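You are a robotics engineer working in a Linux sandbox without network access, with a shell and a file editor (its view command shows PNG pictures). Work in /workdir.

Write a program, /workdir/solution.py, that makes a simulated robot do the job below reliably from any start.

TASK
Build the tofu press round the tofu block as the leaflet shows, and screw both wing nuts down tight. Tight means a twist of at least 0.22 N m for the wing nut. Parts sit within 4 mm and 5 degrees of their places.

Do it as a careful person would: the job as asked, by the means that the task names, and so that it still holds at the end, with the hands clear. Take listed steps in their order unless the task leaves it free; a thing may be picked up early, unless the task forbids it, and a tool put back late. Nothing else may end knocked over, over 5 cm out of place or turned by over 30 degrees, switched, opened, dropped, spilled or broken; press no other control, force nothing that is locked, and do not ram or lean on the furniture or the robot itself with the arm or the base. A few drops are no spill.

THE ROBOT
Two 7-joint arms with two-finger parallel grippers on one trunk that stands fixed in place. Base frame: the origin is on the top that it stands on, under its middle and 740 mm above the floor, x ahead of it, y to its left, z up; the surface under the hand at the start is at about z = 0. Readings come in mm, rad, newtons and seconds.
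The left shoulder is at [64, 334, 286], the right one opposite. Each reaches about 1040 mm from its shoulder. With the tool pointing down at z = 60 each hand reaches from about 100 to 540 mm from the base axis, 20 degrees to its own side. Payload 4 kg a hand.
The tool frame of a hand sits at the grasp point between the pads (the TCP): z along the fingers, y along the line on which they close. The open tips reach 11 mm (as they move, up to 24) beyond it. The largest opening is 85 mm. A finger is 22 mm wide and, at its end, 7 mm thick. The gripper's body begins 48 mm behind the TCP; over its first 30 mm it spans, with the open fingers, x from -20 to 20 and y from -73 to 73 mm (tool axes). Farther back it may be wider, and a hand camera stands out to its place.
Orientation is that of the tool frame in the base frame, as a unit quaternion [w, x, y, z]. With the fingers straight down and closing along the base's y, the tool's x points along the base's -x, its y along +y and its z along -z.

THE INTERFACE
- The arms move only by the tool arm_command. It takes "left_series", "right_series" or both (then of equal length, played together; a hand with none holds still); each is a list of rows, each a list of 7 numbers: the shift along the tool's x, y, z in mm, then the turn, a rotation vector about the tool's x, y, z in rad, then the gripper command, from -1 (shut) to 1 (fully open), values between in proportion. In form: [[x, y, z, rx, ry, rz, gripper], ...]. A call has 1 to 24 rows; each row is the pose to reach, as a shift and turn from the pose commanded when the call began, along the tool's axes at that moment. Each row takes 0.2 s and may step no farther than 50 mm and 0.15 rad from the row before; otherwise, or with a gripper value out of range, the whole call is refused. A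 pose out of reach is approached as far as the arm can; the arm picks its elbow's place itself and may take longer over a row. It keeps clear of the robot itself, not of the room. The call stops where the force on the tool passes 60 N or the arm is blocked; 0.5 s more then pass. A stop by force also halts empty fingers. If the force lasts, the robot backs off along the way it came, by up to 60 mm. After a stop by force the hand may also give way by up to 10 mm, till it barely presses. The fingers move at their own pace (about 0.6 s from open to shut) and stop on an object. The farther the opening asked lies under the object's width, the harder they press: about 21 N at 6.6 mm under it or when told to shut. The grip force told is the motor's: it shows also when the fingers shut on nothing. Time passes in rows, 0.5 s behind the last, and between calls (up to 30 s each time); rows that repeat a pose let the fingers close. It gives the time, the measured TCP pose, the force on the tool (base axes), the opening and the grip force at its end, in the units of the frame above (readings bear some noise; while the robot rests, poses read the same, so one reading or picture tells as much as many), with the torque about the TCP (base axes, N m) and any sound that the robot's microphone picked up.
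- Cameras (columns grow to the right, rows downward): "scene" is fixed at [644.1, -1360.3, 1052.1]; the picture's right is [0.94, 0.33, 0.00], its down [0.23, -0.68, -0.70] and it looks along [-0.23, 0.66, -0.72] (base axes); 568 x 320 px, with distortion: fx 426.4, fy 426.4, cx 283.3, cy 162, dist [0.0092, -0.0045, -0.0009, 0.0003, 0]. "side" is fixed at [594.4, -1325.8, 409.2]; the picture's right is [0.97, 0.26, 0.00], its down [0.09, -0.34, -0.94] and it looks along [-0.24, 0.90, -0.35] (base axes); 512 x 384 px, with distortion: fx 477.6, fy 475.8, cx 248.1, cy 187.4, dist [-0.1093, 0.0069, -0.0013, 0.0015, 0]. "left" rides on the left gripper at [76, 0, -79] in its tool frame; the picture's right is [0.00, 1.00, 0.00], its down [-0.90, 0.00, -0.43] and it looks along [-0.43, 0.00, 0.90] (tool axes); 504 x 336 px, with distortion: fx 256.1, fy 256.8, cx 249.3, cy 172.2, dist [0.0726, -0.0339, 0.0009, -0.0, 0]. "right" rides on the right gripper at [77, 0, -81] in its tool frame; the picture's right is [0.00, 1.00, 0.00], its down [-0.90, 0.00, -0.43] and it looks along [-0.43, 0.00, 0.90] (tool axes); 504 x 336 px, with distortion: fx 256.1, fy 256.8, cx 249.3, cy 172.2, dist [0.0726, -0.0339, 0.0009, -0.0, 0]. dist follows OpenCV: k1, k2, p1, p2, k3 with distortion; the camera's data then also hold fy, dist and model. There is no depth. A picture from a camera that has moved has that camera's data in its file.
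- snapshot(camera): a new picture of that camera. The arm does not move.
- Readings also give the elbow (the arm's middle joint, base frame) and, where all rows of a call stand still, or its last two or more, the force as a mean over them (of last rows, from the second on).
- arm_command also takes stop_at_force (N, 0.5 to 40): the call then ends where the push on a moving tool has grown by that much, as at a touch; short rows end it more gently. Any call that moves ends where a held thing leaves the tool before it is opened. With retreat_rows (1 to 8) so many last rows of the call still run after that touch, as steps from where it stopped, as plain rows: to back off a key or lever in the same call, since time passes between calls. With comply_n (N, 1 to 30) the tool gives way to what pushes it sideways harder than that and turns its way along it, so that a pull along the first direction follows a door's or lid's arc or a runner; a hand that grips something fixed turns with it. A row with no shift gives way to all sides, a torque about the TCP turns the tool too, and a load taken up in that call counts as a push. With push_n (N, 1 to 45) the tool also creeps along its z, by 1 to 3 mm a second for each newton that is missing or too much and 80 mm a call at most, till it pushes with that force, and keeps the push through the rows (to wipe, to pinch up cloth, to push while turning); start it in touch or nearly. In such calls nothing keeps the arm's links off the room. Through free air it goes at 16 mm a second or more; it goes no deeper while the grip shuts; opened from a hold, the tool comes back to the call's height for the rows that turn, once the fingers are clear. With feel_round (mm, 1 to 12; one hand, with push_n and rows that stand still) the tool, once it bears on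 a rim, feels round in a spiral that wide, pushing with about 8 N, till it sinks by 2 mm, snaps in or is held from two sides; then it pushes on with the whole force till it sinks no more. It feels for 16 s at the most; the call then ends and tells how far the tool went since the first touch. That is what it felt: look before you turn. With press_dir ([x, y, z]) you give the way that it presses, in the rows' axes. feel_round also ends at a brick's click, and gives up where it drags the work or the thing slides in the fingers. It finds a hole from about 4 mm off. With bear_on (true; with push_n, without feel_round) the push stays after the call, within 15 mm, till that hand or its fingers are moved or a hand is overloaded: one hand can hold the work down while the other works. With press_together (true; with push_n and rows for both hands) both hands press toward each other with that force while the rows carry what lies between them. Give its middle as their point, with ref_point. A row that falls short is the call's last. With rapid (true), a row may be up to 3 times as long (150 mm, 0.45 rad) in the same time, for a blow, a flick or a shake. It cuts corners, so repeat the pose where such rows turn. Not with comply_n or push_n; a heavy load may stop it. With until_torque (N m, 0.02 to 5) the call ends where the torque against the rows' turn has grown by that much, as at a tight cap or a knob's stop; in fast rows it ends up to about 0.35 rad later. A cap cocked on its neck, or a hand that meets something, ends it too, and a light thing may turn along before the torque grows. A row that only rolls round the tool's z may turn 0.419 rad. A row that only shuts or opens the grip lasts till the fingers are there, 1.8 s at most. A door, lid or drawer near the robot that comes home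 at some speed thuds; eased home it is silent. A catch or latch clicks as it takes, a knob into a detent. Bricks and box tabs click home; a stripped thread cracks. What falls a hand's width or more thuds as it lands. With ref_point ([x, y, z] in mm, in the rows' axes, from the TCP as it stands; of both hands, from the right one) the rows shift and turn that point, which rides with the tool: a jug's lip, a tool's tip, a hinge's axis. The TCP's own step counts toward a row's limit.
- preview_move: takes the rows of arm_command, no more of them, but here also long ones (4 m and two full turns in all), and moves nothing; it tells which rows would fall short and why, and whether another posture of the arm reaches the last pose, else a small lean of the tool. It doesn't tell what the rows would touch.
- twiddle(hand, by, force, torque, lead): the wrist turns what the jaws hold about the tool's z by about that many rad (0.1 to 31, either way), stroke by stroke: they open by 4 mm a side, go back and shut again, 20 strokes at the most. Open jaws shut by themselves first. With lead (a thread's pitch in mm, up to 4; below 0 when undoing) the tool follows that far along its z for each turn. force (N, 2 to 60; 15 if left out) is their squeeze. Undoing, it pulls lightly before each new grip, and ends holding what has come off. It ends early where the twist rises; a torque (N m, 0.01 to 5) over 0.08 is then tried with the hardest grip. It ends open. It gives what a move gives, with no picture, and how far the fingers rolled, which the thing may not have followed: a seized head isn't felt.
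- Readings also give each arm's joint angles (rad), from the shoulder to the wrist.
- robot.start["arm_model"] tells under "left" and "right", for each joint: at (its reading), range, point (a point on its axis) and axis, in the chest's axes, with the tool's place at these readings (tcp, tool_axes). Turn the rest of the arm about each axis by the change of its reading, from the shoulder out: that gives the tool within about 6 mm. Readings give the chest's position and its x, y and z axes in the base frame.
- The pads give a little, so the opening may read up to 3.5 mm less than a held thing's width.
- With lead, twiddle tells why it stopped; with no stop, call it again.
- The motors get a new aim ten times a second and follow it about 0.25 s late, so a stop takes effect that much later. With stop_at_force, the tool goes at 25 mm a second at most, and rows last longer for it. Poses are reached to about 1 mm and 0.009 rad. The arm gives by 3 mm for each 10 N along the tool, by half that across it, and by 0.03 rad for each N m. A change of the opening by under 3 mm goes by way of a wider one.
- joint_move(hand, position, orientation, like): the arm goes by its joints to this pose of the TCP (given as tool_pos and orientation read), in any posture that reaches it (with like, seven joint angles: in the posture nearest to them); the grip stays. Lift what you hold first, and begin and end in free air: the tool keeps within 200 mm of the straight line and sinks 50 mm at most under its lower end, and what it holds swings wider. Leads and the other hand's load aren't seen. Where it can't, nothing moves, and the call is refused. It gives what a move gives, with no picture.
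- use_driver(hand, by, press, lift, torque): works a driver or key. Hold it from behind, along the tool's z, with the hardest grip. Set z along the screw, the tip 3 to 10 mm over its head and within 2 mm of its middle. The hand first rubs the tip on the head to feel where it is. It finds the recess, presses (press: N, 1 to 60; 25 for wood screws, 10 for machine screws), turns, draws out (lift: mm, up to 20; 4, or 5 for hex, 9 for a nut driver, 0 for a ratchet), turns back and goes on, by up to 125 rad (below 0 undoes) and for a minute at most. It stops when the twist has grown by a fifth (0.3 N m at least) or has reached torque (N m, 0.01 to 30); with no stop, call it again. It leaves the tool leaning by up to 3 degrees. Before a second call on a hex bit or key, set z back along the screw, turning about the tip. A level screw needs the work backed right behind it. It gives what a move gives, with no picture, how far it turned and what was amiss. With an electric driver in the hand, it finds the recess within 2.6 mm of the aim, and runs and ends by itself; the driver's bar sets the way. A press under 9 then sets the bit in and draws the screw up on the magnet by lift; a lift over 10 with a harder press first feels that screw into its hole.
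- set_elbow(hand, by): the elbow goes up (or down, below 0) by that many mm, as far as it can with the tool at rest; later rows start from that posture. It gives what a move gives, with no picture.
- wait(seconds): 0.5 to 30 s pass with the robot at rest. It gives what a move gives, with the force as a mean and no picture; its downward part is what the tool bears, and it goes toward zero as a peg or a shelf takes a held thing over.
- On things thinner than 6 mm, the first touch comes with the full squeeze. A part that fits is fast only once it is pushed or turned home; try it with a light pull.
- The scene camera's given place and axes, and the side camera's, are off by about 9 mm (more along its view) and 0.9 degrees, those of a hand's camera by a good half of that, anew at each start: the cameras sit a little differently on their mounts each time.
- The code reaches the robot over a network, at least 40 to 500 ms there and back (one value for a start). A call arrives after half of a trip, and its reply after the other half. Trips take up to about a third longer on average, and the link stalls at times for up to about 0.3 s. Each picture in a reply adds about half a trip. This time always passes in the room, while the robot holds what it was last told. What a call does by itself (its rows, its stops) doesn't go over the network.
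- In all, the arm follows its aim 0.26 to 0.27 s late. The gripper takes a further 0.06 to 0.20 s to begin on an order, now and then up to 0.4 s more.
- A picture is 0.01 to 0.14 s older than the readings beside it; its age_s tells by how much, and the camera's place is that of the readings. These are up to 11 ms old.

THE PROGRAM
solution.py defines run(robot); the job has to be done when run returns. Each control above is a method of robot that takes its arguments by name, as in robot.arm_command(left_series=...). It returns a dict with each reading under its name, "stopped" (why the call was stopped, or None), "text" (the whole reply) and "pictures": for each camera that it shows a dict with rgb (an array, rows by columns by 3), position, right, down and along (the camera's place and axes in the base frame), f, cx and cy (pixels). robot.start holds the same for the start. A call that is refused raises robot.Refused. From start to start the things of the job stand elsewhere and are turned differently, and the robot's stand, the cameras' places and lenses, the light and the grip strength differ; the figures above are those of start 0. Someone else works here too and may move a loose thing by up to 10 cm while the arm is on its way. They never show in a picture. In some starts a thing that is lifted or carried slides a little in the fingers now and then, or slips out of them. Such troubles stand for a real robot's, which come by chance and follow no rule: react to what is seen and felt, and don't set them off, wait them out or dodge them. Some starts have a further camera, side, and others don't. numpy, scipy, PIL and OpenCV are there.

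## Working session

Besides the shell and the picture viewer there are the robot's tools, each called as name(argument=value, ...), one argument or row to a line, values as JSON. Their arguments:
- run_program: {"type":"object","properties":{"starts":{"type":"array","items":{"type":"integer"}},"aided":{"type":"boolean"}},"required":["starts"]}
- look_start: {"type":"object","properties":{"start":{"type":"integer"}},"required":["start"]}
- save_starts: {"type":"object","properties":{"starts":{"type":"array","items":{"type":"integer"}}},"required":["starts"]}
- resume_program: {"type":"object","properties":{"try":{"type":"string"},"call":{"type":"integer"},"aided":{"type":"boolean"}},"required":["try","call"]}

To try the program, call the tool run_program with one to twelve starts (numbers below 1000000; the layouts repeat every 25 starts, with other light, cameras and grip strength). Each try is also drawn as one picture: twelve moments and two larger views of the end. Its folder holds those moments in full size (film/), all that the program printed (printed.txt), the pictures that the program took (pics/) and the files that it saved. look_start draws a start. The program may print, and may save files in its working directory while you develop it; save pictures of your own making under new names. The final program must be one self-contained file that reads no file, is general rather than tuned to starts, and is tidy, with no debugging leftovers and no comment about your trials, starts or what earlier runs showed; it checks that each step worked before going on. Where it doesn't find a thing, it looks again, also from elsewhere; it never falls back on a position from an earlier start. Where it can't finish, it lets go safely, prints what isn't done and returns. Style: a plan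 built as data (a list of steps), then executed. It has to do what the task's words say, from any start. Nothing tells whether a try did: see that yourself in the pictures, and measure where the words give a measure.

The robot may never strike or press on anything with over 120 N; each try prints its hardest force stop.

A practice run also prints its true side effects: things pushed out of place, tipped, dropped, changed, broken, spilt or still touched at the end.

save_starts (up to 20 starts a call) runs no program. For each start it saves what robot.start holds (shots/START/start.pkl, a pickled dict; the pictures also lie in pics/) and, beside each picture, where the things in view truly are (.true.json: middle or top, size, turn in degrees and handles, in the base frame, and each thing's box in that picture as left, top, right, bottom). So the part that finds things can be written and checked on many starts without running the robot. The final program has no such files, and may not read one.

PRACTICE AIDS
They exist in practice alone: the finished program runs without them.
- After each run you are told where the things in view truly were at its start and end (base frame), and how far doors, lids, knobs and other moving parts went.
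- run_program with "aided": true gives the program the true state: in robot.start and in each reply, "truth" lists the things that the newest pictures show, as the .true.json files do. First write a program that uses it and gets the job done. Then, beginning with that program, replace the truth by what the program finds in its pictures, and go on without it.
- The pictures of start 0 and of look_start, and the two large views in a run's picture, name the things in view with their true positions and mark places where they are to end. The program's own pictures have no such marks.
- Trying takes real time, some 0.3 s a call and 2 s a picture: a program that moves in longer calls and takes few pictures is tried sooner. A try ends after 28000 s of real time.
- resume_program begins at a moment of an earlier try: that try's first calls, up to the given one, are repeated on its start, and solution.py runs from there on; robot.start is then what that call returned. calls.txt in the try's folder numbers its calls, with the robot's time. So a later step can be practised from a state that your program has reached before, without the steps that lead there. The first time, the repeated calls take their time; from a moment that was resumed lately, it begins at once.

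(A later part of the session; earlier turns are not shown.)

run_program(
  starts=[950,951,954,957,959,961,963,965,968,970,972,974],
)

```text
start 950: the program ran to its end; ended at 1383 s after 602 calls; force stops 0; side effects: none; picture: runs/053_start950/film.png
truly, at the start (base frame, mm): drain board middle [204.0, -39.0, 8.0], turned 50.0 degrees; tofu block middle [688.0, -701.0, 18.0], turned -149.0 degrees; long side board middle [517.0, -470.0, 43.0], turned 34.0 degrees; long side board middle [557.0, -443.0, 43.0], turned 34.0 degrees; short end board middle [438.0, -524.0, 40.0], turned 34.0 degrees; short end board middle [478.0, -497.0, 40.0], turned 34.0 degrees; pressing lid middle [234.0, -399.0, 20.0], turned -134.0 degrees; cross bar middle [239.0, -148.0, 8.0], turned 49.0 degrees; wing nut middle [247.0, -495.0, 11.0], turned -133.0 degrees; wing nut middle [132.0, -150.0, 11.0], turned -13.0 degrees; tofu press leaflet middle [465.0, 0.0, 133.0], turned -45.0 degrees; board stand middle [498.0, -483.0, 8.0], turned -56.0 degrees; oblong saucer middle [619.0, -604.0, 5.0], turned 45.0 degrees; press base middle [368.0, -269.0, 71.0], turned -45.0 degrees
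truly, at the end (base frame, mm): drain board middle [368.0, -268.0, 30.0], turned -45.0 degrees; tofu block middle [367.0, -268.0, 56.0], turned -45.0 degrees; long side board middle [341.0, -294.0, 53.0], turned 45.0 degrees; long side board middle [392.0, -243.0, 53.0], turned 45.0 degrees; short end board middle [323.0, -225.0, 56.0], turned 135.0 degrees; short end board middle [410.0, -312.0, 56.0], turned -45.0 degrees; pressing lid middle [367.0, -269.0, 94.0], turned -45.0 degrees; cross bar middle [367.0, -269.0, 122.0], turned -45.0 degrees; wing nut middle [437.0, -338.0, 140.0], turned -132.0 degrees; wing nut middle [297.0, -198.0, 140.0], turned -72.0 degrees
put the second wing nut on its rod: the wing nut slipped out of the fingers
The press is built and both wing nuts are tight.

start 951: the program ran to its end; ended at 1177 s after 507 calls; force stops 0; side effects: none; picture: runs/053_start951/film.png
truly, at the start (base frame, mm): drain board middle [276.0, 12.0, 8.0], turned -154.0 degrees; tofu block middle [631.0, -668.0, 18.0], turned 43.0 degrees; long side board middle [582.0, -382.0, 43.0], turned 48.0 degrees; long side board middle [614.0, -346.0, 43.0], turned 48.0 degrees; short end board middle [517.0, -452.0, 40.0], turned 48.0 degrees; short end board middle [550.0, -417.0, 40.0], turned 48.0 degrees; pressing lid middle [232.0, -302.0, 20.0], turned 48.0 degrees; cross bar middle [274.0, -129.0, 8.0], turned 50.0 degrees; wing nut middle [285.0, -406.0, 11.0], turned -89.0 degrees; wing nut middle [174.0, -262.0, 11.0], turned -119.0 degrees; tofu press leaflet middle [656.0, -128.0, 133.0], turned -50.0 degrees; press base middle [403.0, -233.0, 71.0], turned -45.0 degrees; board stand middle [566.0, -399.0,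 8.0], turned -42.0 degrees; oblong saucer middle [528.0, -675.0, 5.0], turned 80.0 degrees
truly, at the end (base frame, mm): drain board middle [403.0, -233.0, 30.0], turned 135.0 degrees; tofu block middle [402.0, -233.0, 56.0], turned 135.0 degrees; long side board middle [377.0, -258.0, 53.0], turned 45.0 degrees; long side board middle [428.0, -208.0, 53.0], turned 44.0 degrees; short end board middle [359.0, -190.0, 56.0], turned 135.0 degrees; short end board middle [445.0, -277.0, 56.0], turned -45.0 degrees; pressing lid middle [402.0, -233.0, 94.0], turned 134.0 degrees; cross bar middle [403.0, -233.0, 122.0], turned -46.0 degrees; wing nut middle [472.0, -304.0, 140.0], turned -166.0 degrees; wing nut middle [333.0, -163.0, 140.0], turned -163.0 degrees
The press is built and both wing nuts are tight.

start 954: the program ran to its end; ended at 1268 s after 520 calls; force stops 0; side effects: none; picture: runs/053_start954/film.png
truly, at the start (base frame, mm): drain board middle [399.0, 252.0, 8.0], turned 120.0 degrees; tofu block middle [544.0, -383.0, 18.0], turned 67.0 degrees; long side board middle [342.0, -337.0, 43.0], turned -1.0 degrees; long side board middle [390.0, -338.0, 43.0], turned -1.0 degrees; short end board middle [246.0, -335.0, 40.0], turned -1.0 degrees; short end board middle [294.0, -336.0, 40.0], turned -1.0 degrees; pressing lid middle [248.0, -124.0, 20.0], turned -89.0 degrees; cross bar middle [296.0, 114.0, 8.0], turned 2.0 degrees; wing nut middle [120.0, 9.0, 11.0], turned -170.0 degrees; wing nut middle [171.0, -293.0, 11.0], turned 131.0 degrees; tofu press leaflet middle [584.0, -25.0, 133.0], turned -91.0 degrees; press base middle [370.0, -100.0, 71.0], turned -90.0 degrees; oblong saucer middle [310.0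, -515.0, 5.0], turned 0.0 degrees; board stand middle [318.0, -336.0, 8.0], turned -91.0 degrees
truly, at the end (base frame, mm): drain board middle [370.0, -99.0, 30.0], turned 90.0 degrees; tofu block middle [370.0, -99.0, 56.0], turned 90.0 degrees; long side board middle [334.0, -100.0, 53.0], turned 0.0 degrees; long side board middle [406.0, -100.0, 53.0], turned 0.0 degrees; short end board middle [369.0, -39.0, 56.0], turned 90.0 degrees; short end board middle [370.0, -161.0, 56.0], turned 90.0 degrees; pressing lid middle [369.0, -100.0, 94.0], turned -90.0 degrees; cross bar middle [370.0, -99.0, 122.0], turned -90.0 degrees; wing nut middle [370.0, -1.0, 140.0], turned 155.0 degrees; wing nut middle [370.0, -199.0, 140.0], turned 90.0 degrees
slot the second short board over them: the short end board slipped out of the fingers
lay the lid on the tofu: the pressing lid does not show under the hand
The press is built and both wing nuts are tight.

start 957: the program ran to its end; ended at 1268 s after 528 calls; force stops 0; side effects: none; picture: runs/053_start957/film.png
truly, at the start (base frame, mm): drain board middle [126.0, -66.0, 8.0], turned -173.0 degrees; tofu block middle [706.0, -523.0, 22.0], turned 44.0 degrees; long side board middle [608.0, -382.0, 43.0], turned 45.0 degrees; long side board middle [642.0, -348.0, 43.0], turned 45.0 degrees; short end board middle [540.0, -450.0, 40.0], turned 45.0 degrees; short end board middle [574.0, -416.0, 40.0], turned 45.0 degrees; pressing lid middle [383.0, -572.0, 20.0], turned 119.0 degrees; cross bar middle [253.0, -130.0, 8.0], turned 45.0 degrees; wing nut middle [242.0, 7.0, 11.0], turned 122.0 degrees; wing nut middle [293.0, -386.0, 11.0], turned 92.0 degrees; tofu press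 leaflet middle [624.0, -45.0, 133.0], turned -52.0 degrees; press base middle [438.0, -198.0, 71.0], turned -45.0 degrees; board stand middle [591.0, -399.0, 8.0], turned -45.0 degrees; oblong saucer middle [706.0, -523.0, 5.0], turned 47.0 degrees
truly, at the end (base frame, mm): drain board middle [439.0, -198.0, 30.0], turned 135.0 degrees; tofu block middle [439.0, -198.0, 56.0], turned 135.0 degrees; long side board middle [413.0, -223.0, 53.0], turned 45.0 degrees; long side board middle [464.0, -172.0, 53.0], turned 45.0 degrees; short end board middle [395.0, -153.0, 56.0], turned 135.0 degrees; short end board middle [482.0, -241.0, 56.0], turned 135.0 degrees; pressing lid middle [438.0, -197.0, 94.0], turned 135.0 degrees; cross bar middle [438.0, -197.0, 122.0], turned -45.0 degrees; wing nut middle [368.0, -128.0, 140.0], turned 79.0 degrees; wing nut middle [508.0, -268.0, 140.0], turned 49.0 degrees
stand the far long board in its groove: the long side board slipped out of the fingers
lay the lid on the tofu: the pressing lid slipped out of the fingers
The press is built and both wing nuts are tight.

start 959: the program ran to its end; ended at 1182 s after 537 calls; force stops 0; side effects: none; picture: runs/053_start959/film.png
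truly, at the start (base frame, mm): drain board middle [107.0, -94.0, 8.0], turned -120.0 degrees; tofu block middle [763.0, -616.0, 18.0], turned 67.0 degrees; long side board middle [553.0, -411.0, 43.0], turned 47.0 degrees; long side board middle [586.0, -377.0, 43.0], turned 47.0 degrees; short end board middle [487.0, -481.0, 40.0], turned 47.0 degrees; short end board middle [520.0, -446.0, 40.0], turned 47.0 degrees; pressing lid middle [325.0, -410.0, 20.0], turned 48.0 degrees; cross bar middle [248.0, -129.0, 8.0], turned 47.0 degrees; wing nut middle [295.0, -289.0, 11.0], turned 129.0 degrees; wing nut middle [203.0, -296.0, 11.0], turned 77.0 degrees; tofu press leaflet middle [587.0, -113.0, 133.0], turned -45.0 degrees; board stand middle [537.0, -429.0, 8.0], turned -43.0 degrees; oblong saucer middle [654.0, -569.0, 5.0], turned 45.0 degrees; press base middle [403.0, -233.0, 71.0], turned -45.0 degrees
truly, at the end (base frame, mm): drain board middle [403.0, -233.0, 30.0], turned 135.0 degrees; tofu block middle [403.0, -233.0, 56.0], turned 135.0 degrees; long side board middle [377.0, -258.0, 53.0], turned 45.0 degrees; long side board middle [428.0, -207.0, 53.0], turned 45.0 degrees; short end board middle [360.0, -190.0, 56.0], turned 135.0 degrees; short end board middle [446.0, -276.0, 56.0], turned 135.0 degrees; pressing lid middle [403.0, -233.0, 94.0], turned -45.0 degrees; cross bar middle [402.0, -232.0, 122.0], turned 135.0 degrees; wing nut middle [473.0, -303.0, 140.0], turned 108.0 degrees; wing nut middle [333.0, -163.0, 140.0], turned 18.0 degrees
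The press is built and both wing nuts are tight.

start 961: the program ran to its end; ended at 1332 s after 558 calls; force stops 0; side effects: none; picture: runs/053_start961/film.png
truly, at the start (base frame, mm): drain board middle [172.0, -20.0, 8.0], turned 131.0 degrees; tofu block middle [791.0, -457.0, 18.0], turned 139.0 degrees; long side board middle [576.0, -406.0, 43.0], turned 42.0 degrees; long side board middle [612.0, -374.0, 43.0], turned 42.0 degrees; short end board middle [505.0, -471.0, 40.0], turned 42.0 degrees; short end board middle [540.0, -438.0, 40.0], turned 42.0 degrees; pressing lid middle [283.0, -433.0, 20.0], turned -49.0 degrees; cross bar middle [290.0, -112.0, 8.0], turned 37.0 degrees; wing nut middle [162.0, -311.0, 11.0], turned -72.0 degrees; wing nut middle [284.0, -318.0, 11.0], turned -149.0 degrees; board stand middle [558.0, -422.0, 8.0], turned -48.0 degrees; press base middle [403.0, -233.0, 71.0], turned -45.0 degrees; tofu press leaflet middle [656.0, -170.0, 133.0], turned -38.0 degrees; oblong saucer middle [654.0, -569.0, 5.0], turned 45.0 degrees
truly, at the end (base frame, mm): drain board middle [404.0, -233.0, 30.0], turned 135.0 degrees; tofu block middle [403.0, -234.0, 56.0], turned 135.0 degrees; long side board middle [428.0, -208.0, 53.0], turned 45.0 degrees; long side board middle [377.0, -258.0, 53.0], turned 45.0 degrees; short end board middle [360.0, -189.0, 56.0], turned 135.0 degrees; short end board middle [446.0, -276.0, 56.0], turned -45.0 degrees; pressing lid middle [403.0, -233.0, 94.0], turned -45.0 degrees; cross bar middle [403.0, -232.0, 122.0], turned 135.0 degrees; wing nut middle [333.0, -163.0, 140.0], turned -163.0 degrees; wing nut middle [473.0, -303.0, 140.0], turned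 138.0 degrees
put the second wing nut on its rod: the fingers did not close properly on the wing nut
put the second wing nut on its rod: the left arm has no free way
put the second wing nut on its rod: the wing nut is nowhere to be seen
The press is built and both wing nuts are tight.

start 963: the program ran to its end; ended at 1251 s after 491 calls; force stops 0; side effects: none; picture: runs/053_start963/film.png
truly, at the start (base frame, mm): drain board middle [390.0, 306.0, 8.0], turned -19.0 degrees; tofu block middle [394.0, -435.0, 22.0], turned -9.0 degrees; long side board middle [302.0, -254.0, 43.0], turned 0.0 degrees; long side board middle [350.0, -254.0, 43.0], turned 0.0 degrees; short end board middle [206.0, -254.0, 40.0], turned 0.0 degrees; short end board middle [254.0, -254.0, 40.0], turned 0.0 degrees; pressing lid middle [141.0, 50.0, 20.0], turned 159.0 degrees; cross bar middle [340.0, 180.0, 8.0], turned 2.0 degrees; wing nut middle [280.0, 280.0, 11.0], turned 129.0 degrees; wing nut middle [240.0, 83.0, 11.0], turned 113.0 degrees; tofu press leaflet middle [586.0, -67.0, 133.0], turned -94.0 degrees; press base middle [370.0, 0.0, 71.0], turned -90.0 degrees; board stand middle [278.0, -254.0, 8.0], turned -90.0 degrees; oblong saucer middle [394.0, -435.0, 5.0], turned -6.0 degrees
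truly, at the end (base frame, mm): drain board middle [370.0, 0.0, 30.0], turned -90.0 degrees; tofu block middle [370.0, -1.0, 56.0], turned 90.0 degrees; long side board middle [334.0, 0.0, 53.0], turned 0.0 degrees; long side board middle [406.0, 0.0, 53.0], turned 0.0 degrees; short end board middle [370.0, 61.0, 56.0], turned 90.0 degrees; short end board middle [370.0, -61.0, 56.0], turned -90.0 degrees; pressing lid middle [370.0, 0.0, 94.0], turned 90.0 degrees; cross bar middle [370.0, -1.0, 122.0], turned -90.0 degrees; wing nut middle [370.0, 99.0, 140.0], turned 64.0 degrees; wing nut middle [370.0, -99.0, 140.0], turned 61.0 degrees
The press is built and both wing nuts are tight.

start 965: the program ran to its end; ended at 1155 s after 527 calls; force stops 0; side effects: none; picture: runs/053_start965/film.png
truly, at the start (base frame, mm): drain board middle [695.0, 160.0, 8.0], turned -38.0 degrees; tofu block middle [204.0, 79.0, 22.0], turned -90.0 degrees; long side board middle [408.0, -38.0, 43.0], turned -82.0 degrees; long side board middle [414.0, -85.0, 43.0], turned -82.0 degrees; short end board middle [396.0, 57.0, 40.0], turned -82.0 degrees; short end board middle [402.0, 10.0, 40.0], turned -82.0 degrees; pressing lid middle [534.0, 216.0, 20.0], turned -41.0 degrees; cross bar middle [838.0, 15.0, 8.0], turned -73.0 degrees; wing nut middle [841.0, 189.0, 11.0], turned 166.0 degrees; wing nut middle [598.0, 97.0, 11.0], turned -124.0 degrees; board stand middle [405.0, -14.0, 8.0], turned -172.0 degrees; tofu press leaflet middle [682.0, -254.0, 133.0], turned 178.0 degrees; press base middle [650.0, -20.0, 71.0], turned 180.0 degrees; oblong saucer middle [204.0, 79.0, 5.0], turned -87.0 degrees
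truly, at the end (base frame, mm): drain board middle [650.0, -21.0, 30.0], turned 0.0 degrees; tofu block middle [646.0, -20.0, 56.0], turned -180.0 degrees; long side board middle [649.0, 16.0, 53.0], turned -90.0 degrees; long side board middle [649.0, -56.0, 53.0], turned -90.0 degrees; short end board middle [711.0, -20.0, 56.0], turned -180.0 degrees; short end board middle [588.0, -20.0, 56.0], turned 0.0 degrees; pressing lid middle [650.0, -21.0, 94.0], turned 0.0 degrees; cross bar middle [651.0, -20.0, 122.0], turned 0.0 degrees; wing nut middle [749.0, -21.0, 140.0], turned 29.0 degrees; wing nut middle [551.0, -20.0, 140.0], turned -119.0 degrees
put the second wing nut on its rod: the wing nut does not show under the hand
The press is built and both wing nuts are tight.

start 968: the program ran to its end; ended at 1185 s after 527 calls; force stops 0; side effects: none; picture: runs/053_start968/film.png
truly, at the start (base frame, mm): drain board middle [96.0, -69.0, 8.0], turned -32.0 degrees; tofu block middle [664.0, -610.0, 22.0], turned -115.0 degrees; long side board middle [564.0, -403.0, 43.0], turned 48.0 degrees; long side board middle [596.0, -367.0, 43.0], turned 48.0 degrees; short end board middle [499.0, -474.0, 40.0], turned 48.0 degrees; short end board middle [531.0, -438.0, 40.0], turned 48.0 degrees; pressing lid middle [175.0, -382.0, 20.0], turned -35.0 degrees; cross bar middle [256.0, -127.0, 8.0], turned 34.0 degrees; wing nut middle [344.0, -516.0, 11.0], turned 65.0 degrees; wing nut middle [542.0, -186.0, 11.0], turned 91.0 degrees; tofu press leaflet middle [615.0, -56.0, 133.0], turned -47.0 degrees; board stand middle [547.0, -421.0, 8.0], turned -42.0 degrees; oblong saucer middle [651.0, -623.0, 5.0], turned 64.0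 degrees; press base middle [403.0, -233.0, 71.0], turned -45.0 degrees
truly, at the end (base frame, mm): drain board middle [402.0, -233.0, 30.0], turned 135.0 degrees; tofu block middle [403.0, -233.0, 56.0], turned -45.0 degrees; long side board middle [376.0, -259.0, 53.0], turned 45.0 degrees; long side board middle [428.0, -208.0, 53.0], turned 45.0 degrees; short end board middle [359.0, -190.0, 56.0], turned 135.0 degrees; short end board middle [445.0, -276.0, 56.0], turned -45.0 degrees; pressing lid middle [402.0, -233.0, 94.0], turned -45.0 degrees; cross bar middle [402.0, -233.0, 122.0], turned -45.0 degrees; wing nut middle [333.0, -163.0, 140.0], turned 105.0 degrees; wing nut middle [472.0, -304.0, 140.0], turned 18.0 degrees
The press is built and both wing nuts are tight.

start 970: the program ran to its end; ended at 2446 s after 851 calls; force stops 0; side effects: none; picture: runs/053_start970/film.png
truly, at the start (base frame, mm): drain board middle [150.0, -40.0, 8.0], turned -1.0 degrees; tofu block middle [621.0, -750.0, 18.0], turned -150.0 degrees; long side board middle [561.0, -428.0, 43.0], turned 35.0 degrees; long side board middle [600.0, -400.0, 43.0], turned 35.0 degrees; short end board middle [482.0, -484.0, 40.0], turned 35.0 degrees; short end board middle [521.0, -456.0, 40.0], turned 35.0 degrees; pressing lid middle [301.0, -565.0, 20.0], turned 164.0 degrees; cross bar middle [214.0, -173.0, 8.0], turned 39.0 degrees; wing nut middle [203.0, -281.0, 11.0], turned -35.0 degrees; wing nut middle [74.0, -143.0, 11.0], turned 167.0 degrees; tofu press leaflet middle [560.0, -112.0, 133.0], turned -39.0 degrees; board stand middle [541.0, -442.0, 8.0], turned -55.0 degrees; press base middle [368.0, -269.0, 71.0],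 turned -45.0 degrees; oblong saucer middle [625.0, -660.0, 5.0], turned 17.0 degrees
truly, at the end (base frame, mm): drain board middle [369.0, -269.0, 30.0], turned -45.0 degrees; tofu block middle [368.0, -269.0, 56.0], turned -44.0 degrees; long side board middle [343.0, -294.0, 53.0], turned 45.0 degrees; long side board middle [394.0, -243.0, 53.0], turned 45.0 degrees; short end board middle [326.0, -226.0, 56.0], turned -45.0 degrees; short end board middle [412.0, -312.0, 56.0], turned -45.0 degrees; pressing lid middle [369.0, -269.0, 94.0], turned 135.0 degrees; cross bar middle [369.0, -269.0, 122.0], turned 135.0 degrees; wing nut middle [438.0, -339.0, 140.0], turned -12.0 degrees; wing nut middle [298.0, -199.0, 140.0], turned -102.0 degrees
stand the far long board in its groove: the long side board slipped out of the fingers
stand the far long board in its groove: the long side board slipped out of the fingers
lay the lid on the tofu: the pressing lid slipped out of the fingers
lay the lid on the tofu: the pressing lid slipped out of the fingers
put the second wing nut on its rod: the wing nut slipped out of the fingers
put the second wing nut on its rod: the wing nut slipped out of the fingers
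put the second wing nut on its rod: the wing nut slipped out of the fingers
put the second wing nut on its rod: the wing nut had to be drawn into the open first
The press is built and both wing nuts are tight.

start 972: the program ran to its end; ended at 1174 s after 498 calls; force stops 0; side effects: none; picture: runs/053_start972/film.png
truly, at the start (base frame, mm): drain board middle [248.0, 68.0, 8.0], turned 31.0 degrees; tofu block middle [709.0, -486.0, 22.0], turned 70.0 degrees; long side board middle [545.0, -359.0, 43.0], turned 42.0 degrees; long side board middle [581.0, -327.0, 43.0], turned 42.0 degrees; short end board middle [474.0, -424.0, 40.0], turned 42.0 degrees; short end board middle [510.0, -391.0, 40.0], turned 42.0 degrees; pressing lid middle [168.0, -194.0, 20.0], turned 154.0 degrees; cross bar middle [210.0, -116.0, 8.0], turned -47.0 degrees; wing nut middle [377.0, -301.0, 11.0], turned 92.0 degrees; wing nut middle [346.0, -410.0, 11.0], turned -153.0 degrees; tofu press leaflet middle [621.0, 22.0, 133.0], turned -45.0 degrees; press base middle [403.0, -163.0, 71.0], turned -45.0 degrees; board stand middle [528.0, -375.0, 8.0], turned -48.0 degrees; oblong saucer middle [709.0, -486.0, 5.0], turned 73.0 degrees
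truly, at the end (base frame, mm): drain board middle [403.0, -162.0, 30.0], turned -45.0 degrees; tofu block middle [403.0, -162.0, 56.0], turned 135.0 degrees; long side board middle [378.0, -187.0, 53.0], turned 45.0 degrees; long side board middle [429.0, -136.0, 53.0], turned 45.0 degrees; short end board middle [361.0, -118.0, 56.0], turned -45.0 degrees; short end board middle [447.0, -205.0, 56.0], turned 135.0 degrees; pressing lid middle [403.0, -162.0, 94.0], turned 135.0 degrees; cross bar middle [404.0, -162.0, 122.0], turned -45.0 degrees; wing nut middle [473.0, -232.0, 140.0], turned 17.0 degrees; wing nut middle [333.0, -92.0, 140.0], turned -132.0 degrees
The press is built and both wing nuts are tight.

start 974: the program ran to its end; ended at 1339 s after 548 calls; force stops 0; side effects: none; picture: runs/053_start974/film.png
truly, at the start (base frame, mm): drain board middle [162.0, 20.0, 8.0], turned -130.0 degrees; tofu block middle [585.0, -535.0, 22.0], turned 67.0 degrees; long side board middle [505.0, -320.0, 43.0], turned 44.0 degrees; long side board middle [540.0, -287.0, 43.0], turned 44.0 degrees; short end board middle [437.0, -387.0, 40.0], turned 44.0 degrees; short end board middle [471.0, -353.0, 40.0], turned 44.0 degrees; pressing lid middle [256.0, -231.0, 20.0], turned -90.0 degrees; cross bar middle [233.0, -26.0, 8.0], turned -137.0 degrees; wing nut middle [88.0, -95.0, 11.0], turned 74.0 degrees; wing nut middle [114.0, -202.0, 11.0], turned 144.0 degrees; tofu press leaflet middle [506.0, 89.0, 133.0], turned -42.0 degrees; oblong saucer middle [585.0, -535.0, 5.0], turned 70.0 degrees; board stand middle [488.0, -337.0, 8.0], turned -46.0 degrees; press base middle [368.0, -127.0, 71.0], turned -45.0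 degrees
truly, at the end (base frame, mm): drain board middle [367.0, -126.0, 30.0], turned 135.0 degrees; tofu block middle [367.0, -126.0, 56.0], turned 135.0 degrees; long side board middle [341.0, -152.0, 53.0], turned 45.0 degrees; long side board middle [391.0, -101.0, 53.0], turned 45.0 degrees; short end board middle [323.0, -84.0, 56.0], turned -45.0 degrees; short end board middle [409.0, -170.0, 56.0], turned -45.0 degrees; pressing lid middle [366.0, -125.0, 94.0], turned -45.0 degrees; cross bar middle [366.0, -126.0, 122.0], turned 135.0 degrees; wing nut middle [297.0, -57.0, 140.0], turned -41.0 degrees; wing nut middle [437.0, -197.0, 140.0], turned 137.0 degrees
put the first wing nut on its rod: the wing nut slipped out of the fingers
put the second wing nut on its rod: the wing nut slipped out of the fingers
The press is built and both wing nuts are tight.
```

```bash
cd /workdir && md5sum solution.py dev/final_v12.py && wc -l solution.py && python3 -m py_compile solution.py && echo compiled && grep -nE "open\(|pickle|truth|np\.load|np\.save|imwrite|imread" solution.py | head; ls runs/053_start965 runs/053_start970
```

```text
b5152808b7e399ea88e6618f146df6e1  solution.py
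b5152808b7e399ea88e6618f146df6e1  dev/final_v12.py
2084 solution.py
compiled
runs/053_start965:
calls.txt
film
film.png
pics
printed.txt
solution.py

runs/053_start970:
calls.txt
film
film.png
pics
printed.txt
solution.py
```

View /workdir/runs/053_start965/film.png

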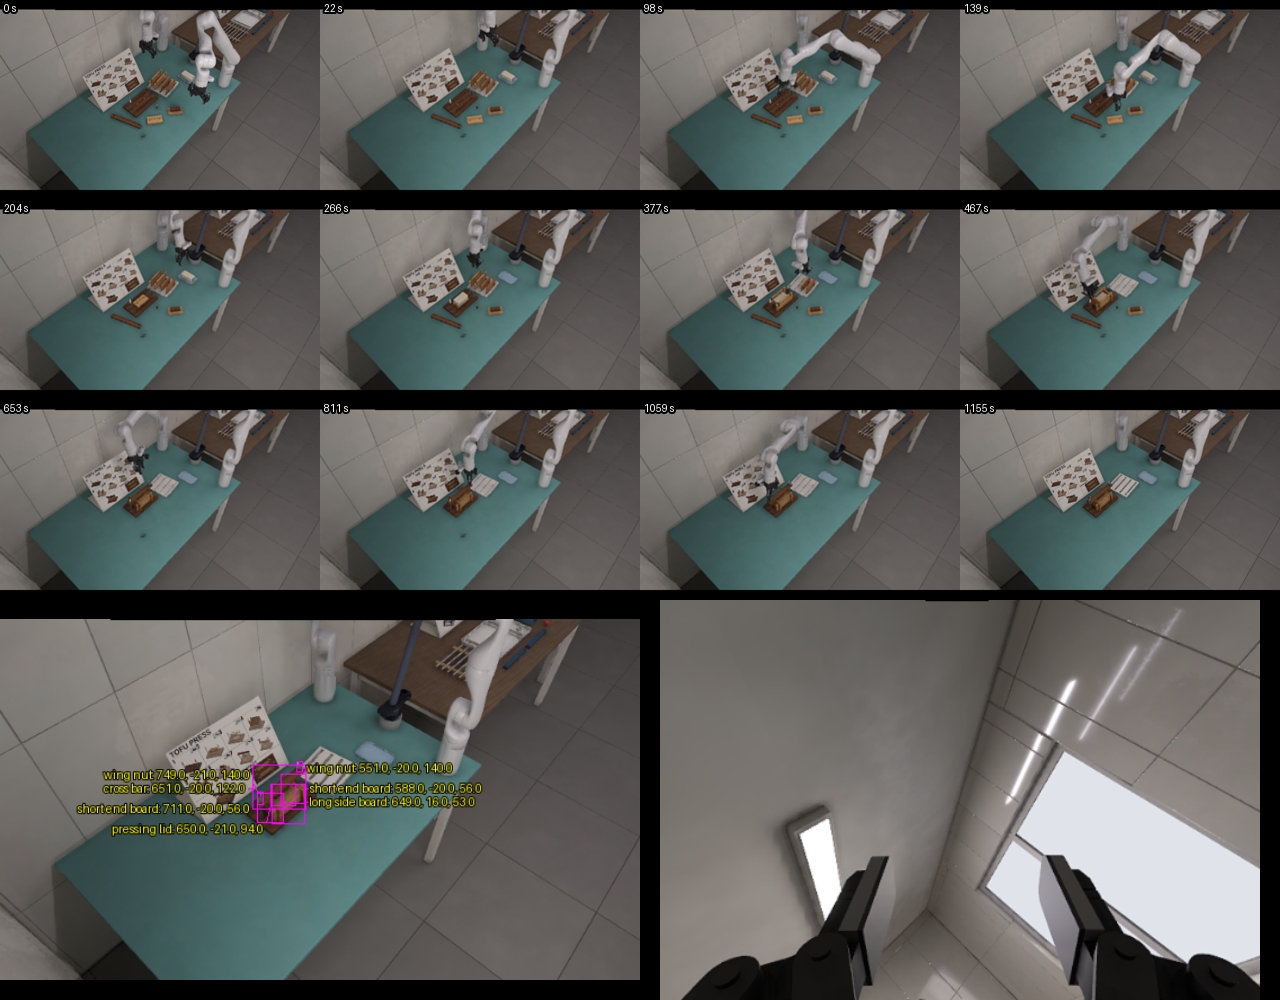

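View /workdir/runs/053_start970/film.png

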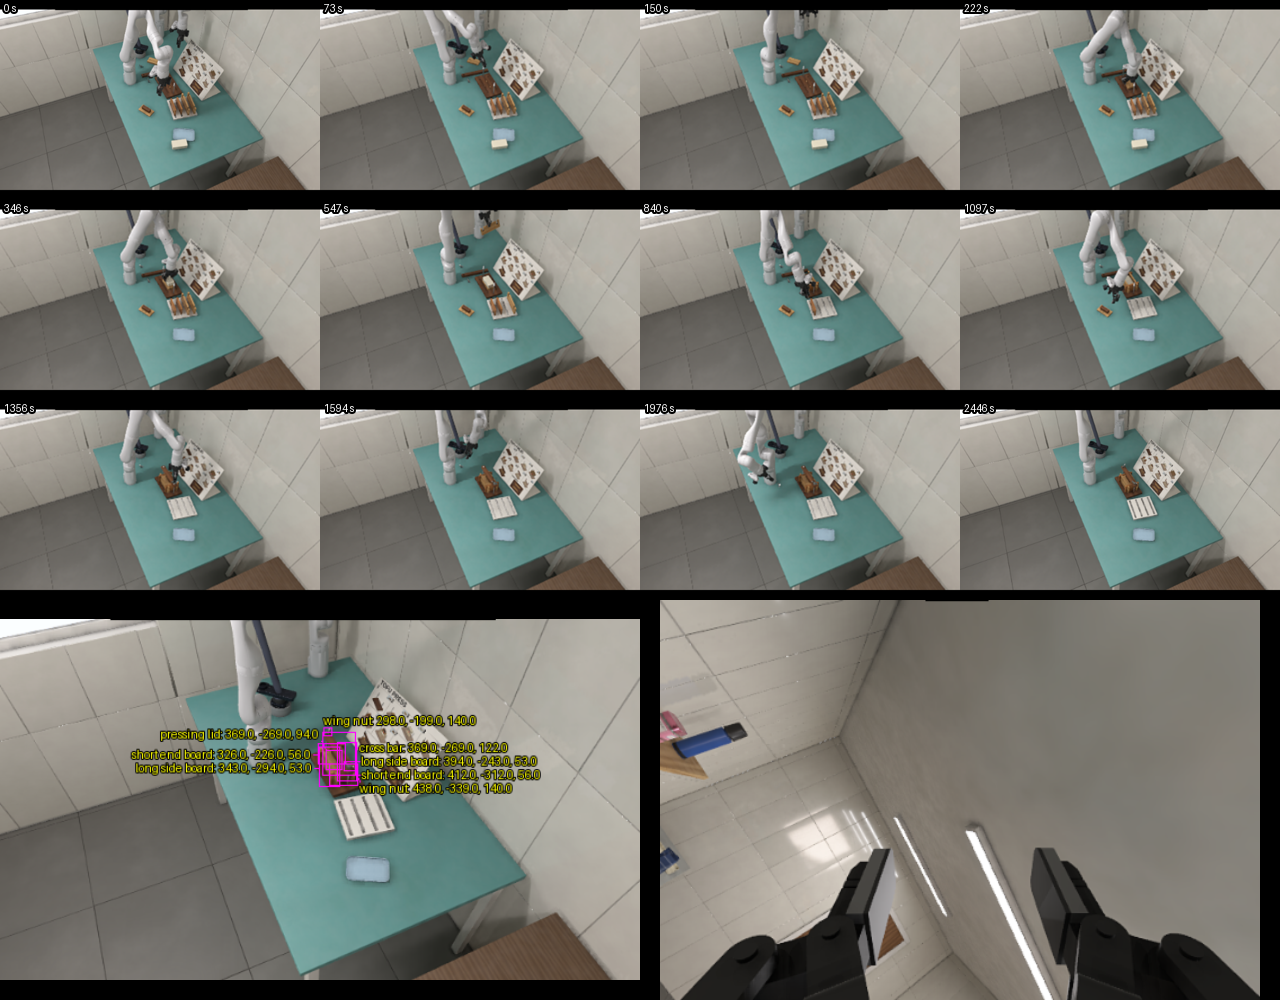

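```bash
cd /workdir && cat runs/053_start965/printed.txt; ls runs/053_start965/pics | head -150 | tr '\n' ' '; echo; grep -n -i "tofu" solution.py
```

```text
put the second wing nut on its rod: the wing nut does not show under the hand
The press is built and both wing nuts are tight.
000_left.json 000_left.png 000_right.json 000_right.png 000_scene.json 000_scene.png 000_side.json 000_side.png 009_right.json 009_right.png 012_right.json 012_right.png 015_right.json 015_right.png 018_right.json 018_right.png 021_right.json 021_right.png 023_right.json 023_right.png 026_right.json 026_right.png 028_right.json 028_right.png 038_left.json 038_left.png 041_left.json 041_left.png 043_left.json 043_left.png 046_left.json 046_left.png 050_left.json 050_left.png 056_left.json 056_left.png 060_left.json 060_left.png 067_left.json 067_left.png 069_left.json 069_left.png 082_left.json 082_left.png 091_right.json 091_right.png 096_right.json 096_right.png 100_right.json 100_right.png 107_right.json 107_right.png 109_right.json 109_right.png 120_right.json 120_right.png 124_right.json 124_right.png 130_right.json 130_right.png 133_right.json 133_right.png 140_right.json 140_right.png 142_right.json 142_right.png 152_right.json 152_right.png 157_right.json 157_right.png 162_right.json 162_right.png 165_right.json 165_right.png 172_right.json 172_right.png 174_right.json 174_right.png 184_right.json 184_right.png 188_right.json 188_right.png 194_right.json 194_right.png 197_right.json 197_right.png 204_right.json 204_right.png 206_right.json 206_right.png 221_right.json 221_right.png 225_right.json 225_right.png 230_right.json 230_right.png 233_right.json 233_right.png 240_right.json 240_right.png 242_right.json 242_right.png 260_right.json 260_right.png 268_left.json 268_left.png 273_left.json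 273_left.png 276_left.json 276_left.png 283_left.json 283_left.png 285_left.json 285_left.png 295_left.json 295_left.png 297_left.json 297_left.png 302_left.json 302_left.png 305_left.json 305_left.png 311_left.json 311_left.png 313_left.json 313_left.png 324_left.json 324_left.png 332_right.json 332_right.png 337_right.json 337_right.png 340_right.json 340_right.png 345_right.json 345_right.png 347_right.json 347_right.png 356_right.json 356_right.png 358_right.json 358_right.png 442_right.json 442_right.png 449_left.json 449_left.png 454_left.json 454_left.png 459_left.json 459_left.png 
1:"""Build the tofu press round the tofu block and screw its wing nuts down.
227:        if self.model is TOFU:
228:            return TOFU_SHAPES[np.abs(self.pose[2, :3]).argmax()]
249:# The tofu as it shows with its x, y or z axis upright: the rounded edges take a little off its height.
250:TOFU_SHAPES = [Model("tofu block", [block(*size)], slab(*size), block(102, 52, 0, 36))
252:TOFU = TOFU_SHAPES[2]
622:    TOFU: patch(CURD, 36, 92, 42) + border(CURD, 36, 130, 80),
729:STUFFS = {DRAIN: PALE_WOOD, TOFU: CURD, LONG: PALE_WOOD, SHORT: RED_WOOD, LID: ANY_WOOD, BAR: DARK_WOOD,
1207:    TOFU: [Hold(52, 4, frame(z=8), 18)],
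1315:            squeeze, depths = 4 if model is TOFU else 20, np.minimum(height - (1.5, 4, 6.5), (28, 20, 13))
1428:LOOSE_THINGS = (BAR, LID, TOFU, DRAIN, SAUCER, NUT, NUT)
1594:                if body.model in (DRAIN, TOFU, BAR) and pose[:3, 2] @ top < 0:
2046:    Step("lay the tofu on the drain board", Builder.fit_part, TOFU, frame(z=38), 0, 25, 0),
2051:    Step("lay the lid on the tofu", Builder.fit_part, LID, frame(z=74), 16, 40, 1.0),
```

```bash
cd /workdir; ls src; cat final.sh; cat build.sh
```

```text
a_geometry.py
b_vision.py
c_finding.py
d_arm.py
e_room.py
f_grasps.py
g_surveyor.py
h_builder.py
i_plan.py
#!/bin/bash
cd /workdir; cat src/*.py | grep -v '#D$' > solution.py; python3 -m py_compile solution.py; grep -n 'note(\|DEBUG\|show(\|state(' solution.py; wc solution.py
#!/bin/bash
cd /workdir; cat src/*.py "$@" > solution.py; python3 -m py_compile solution.py
```

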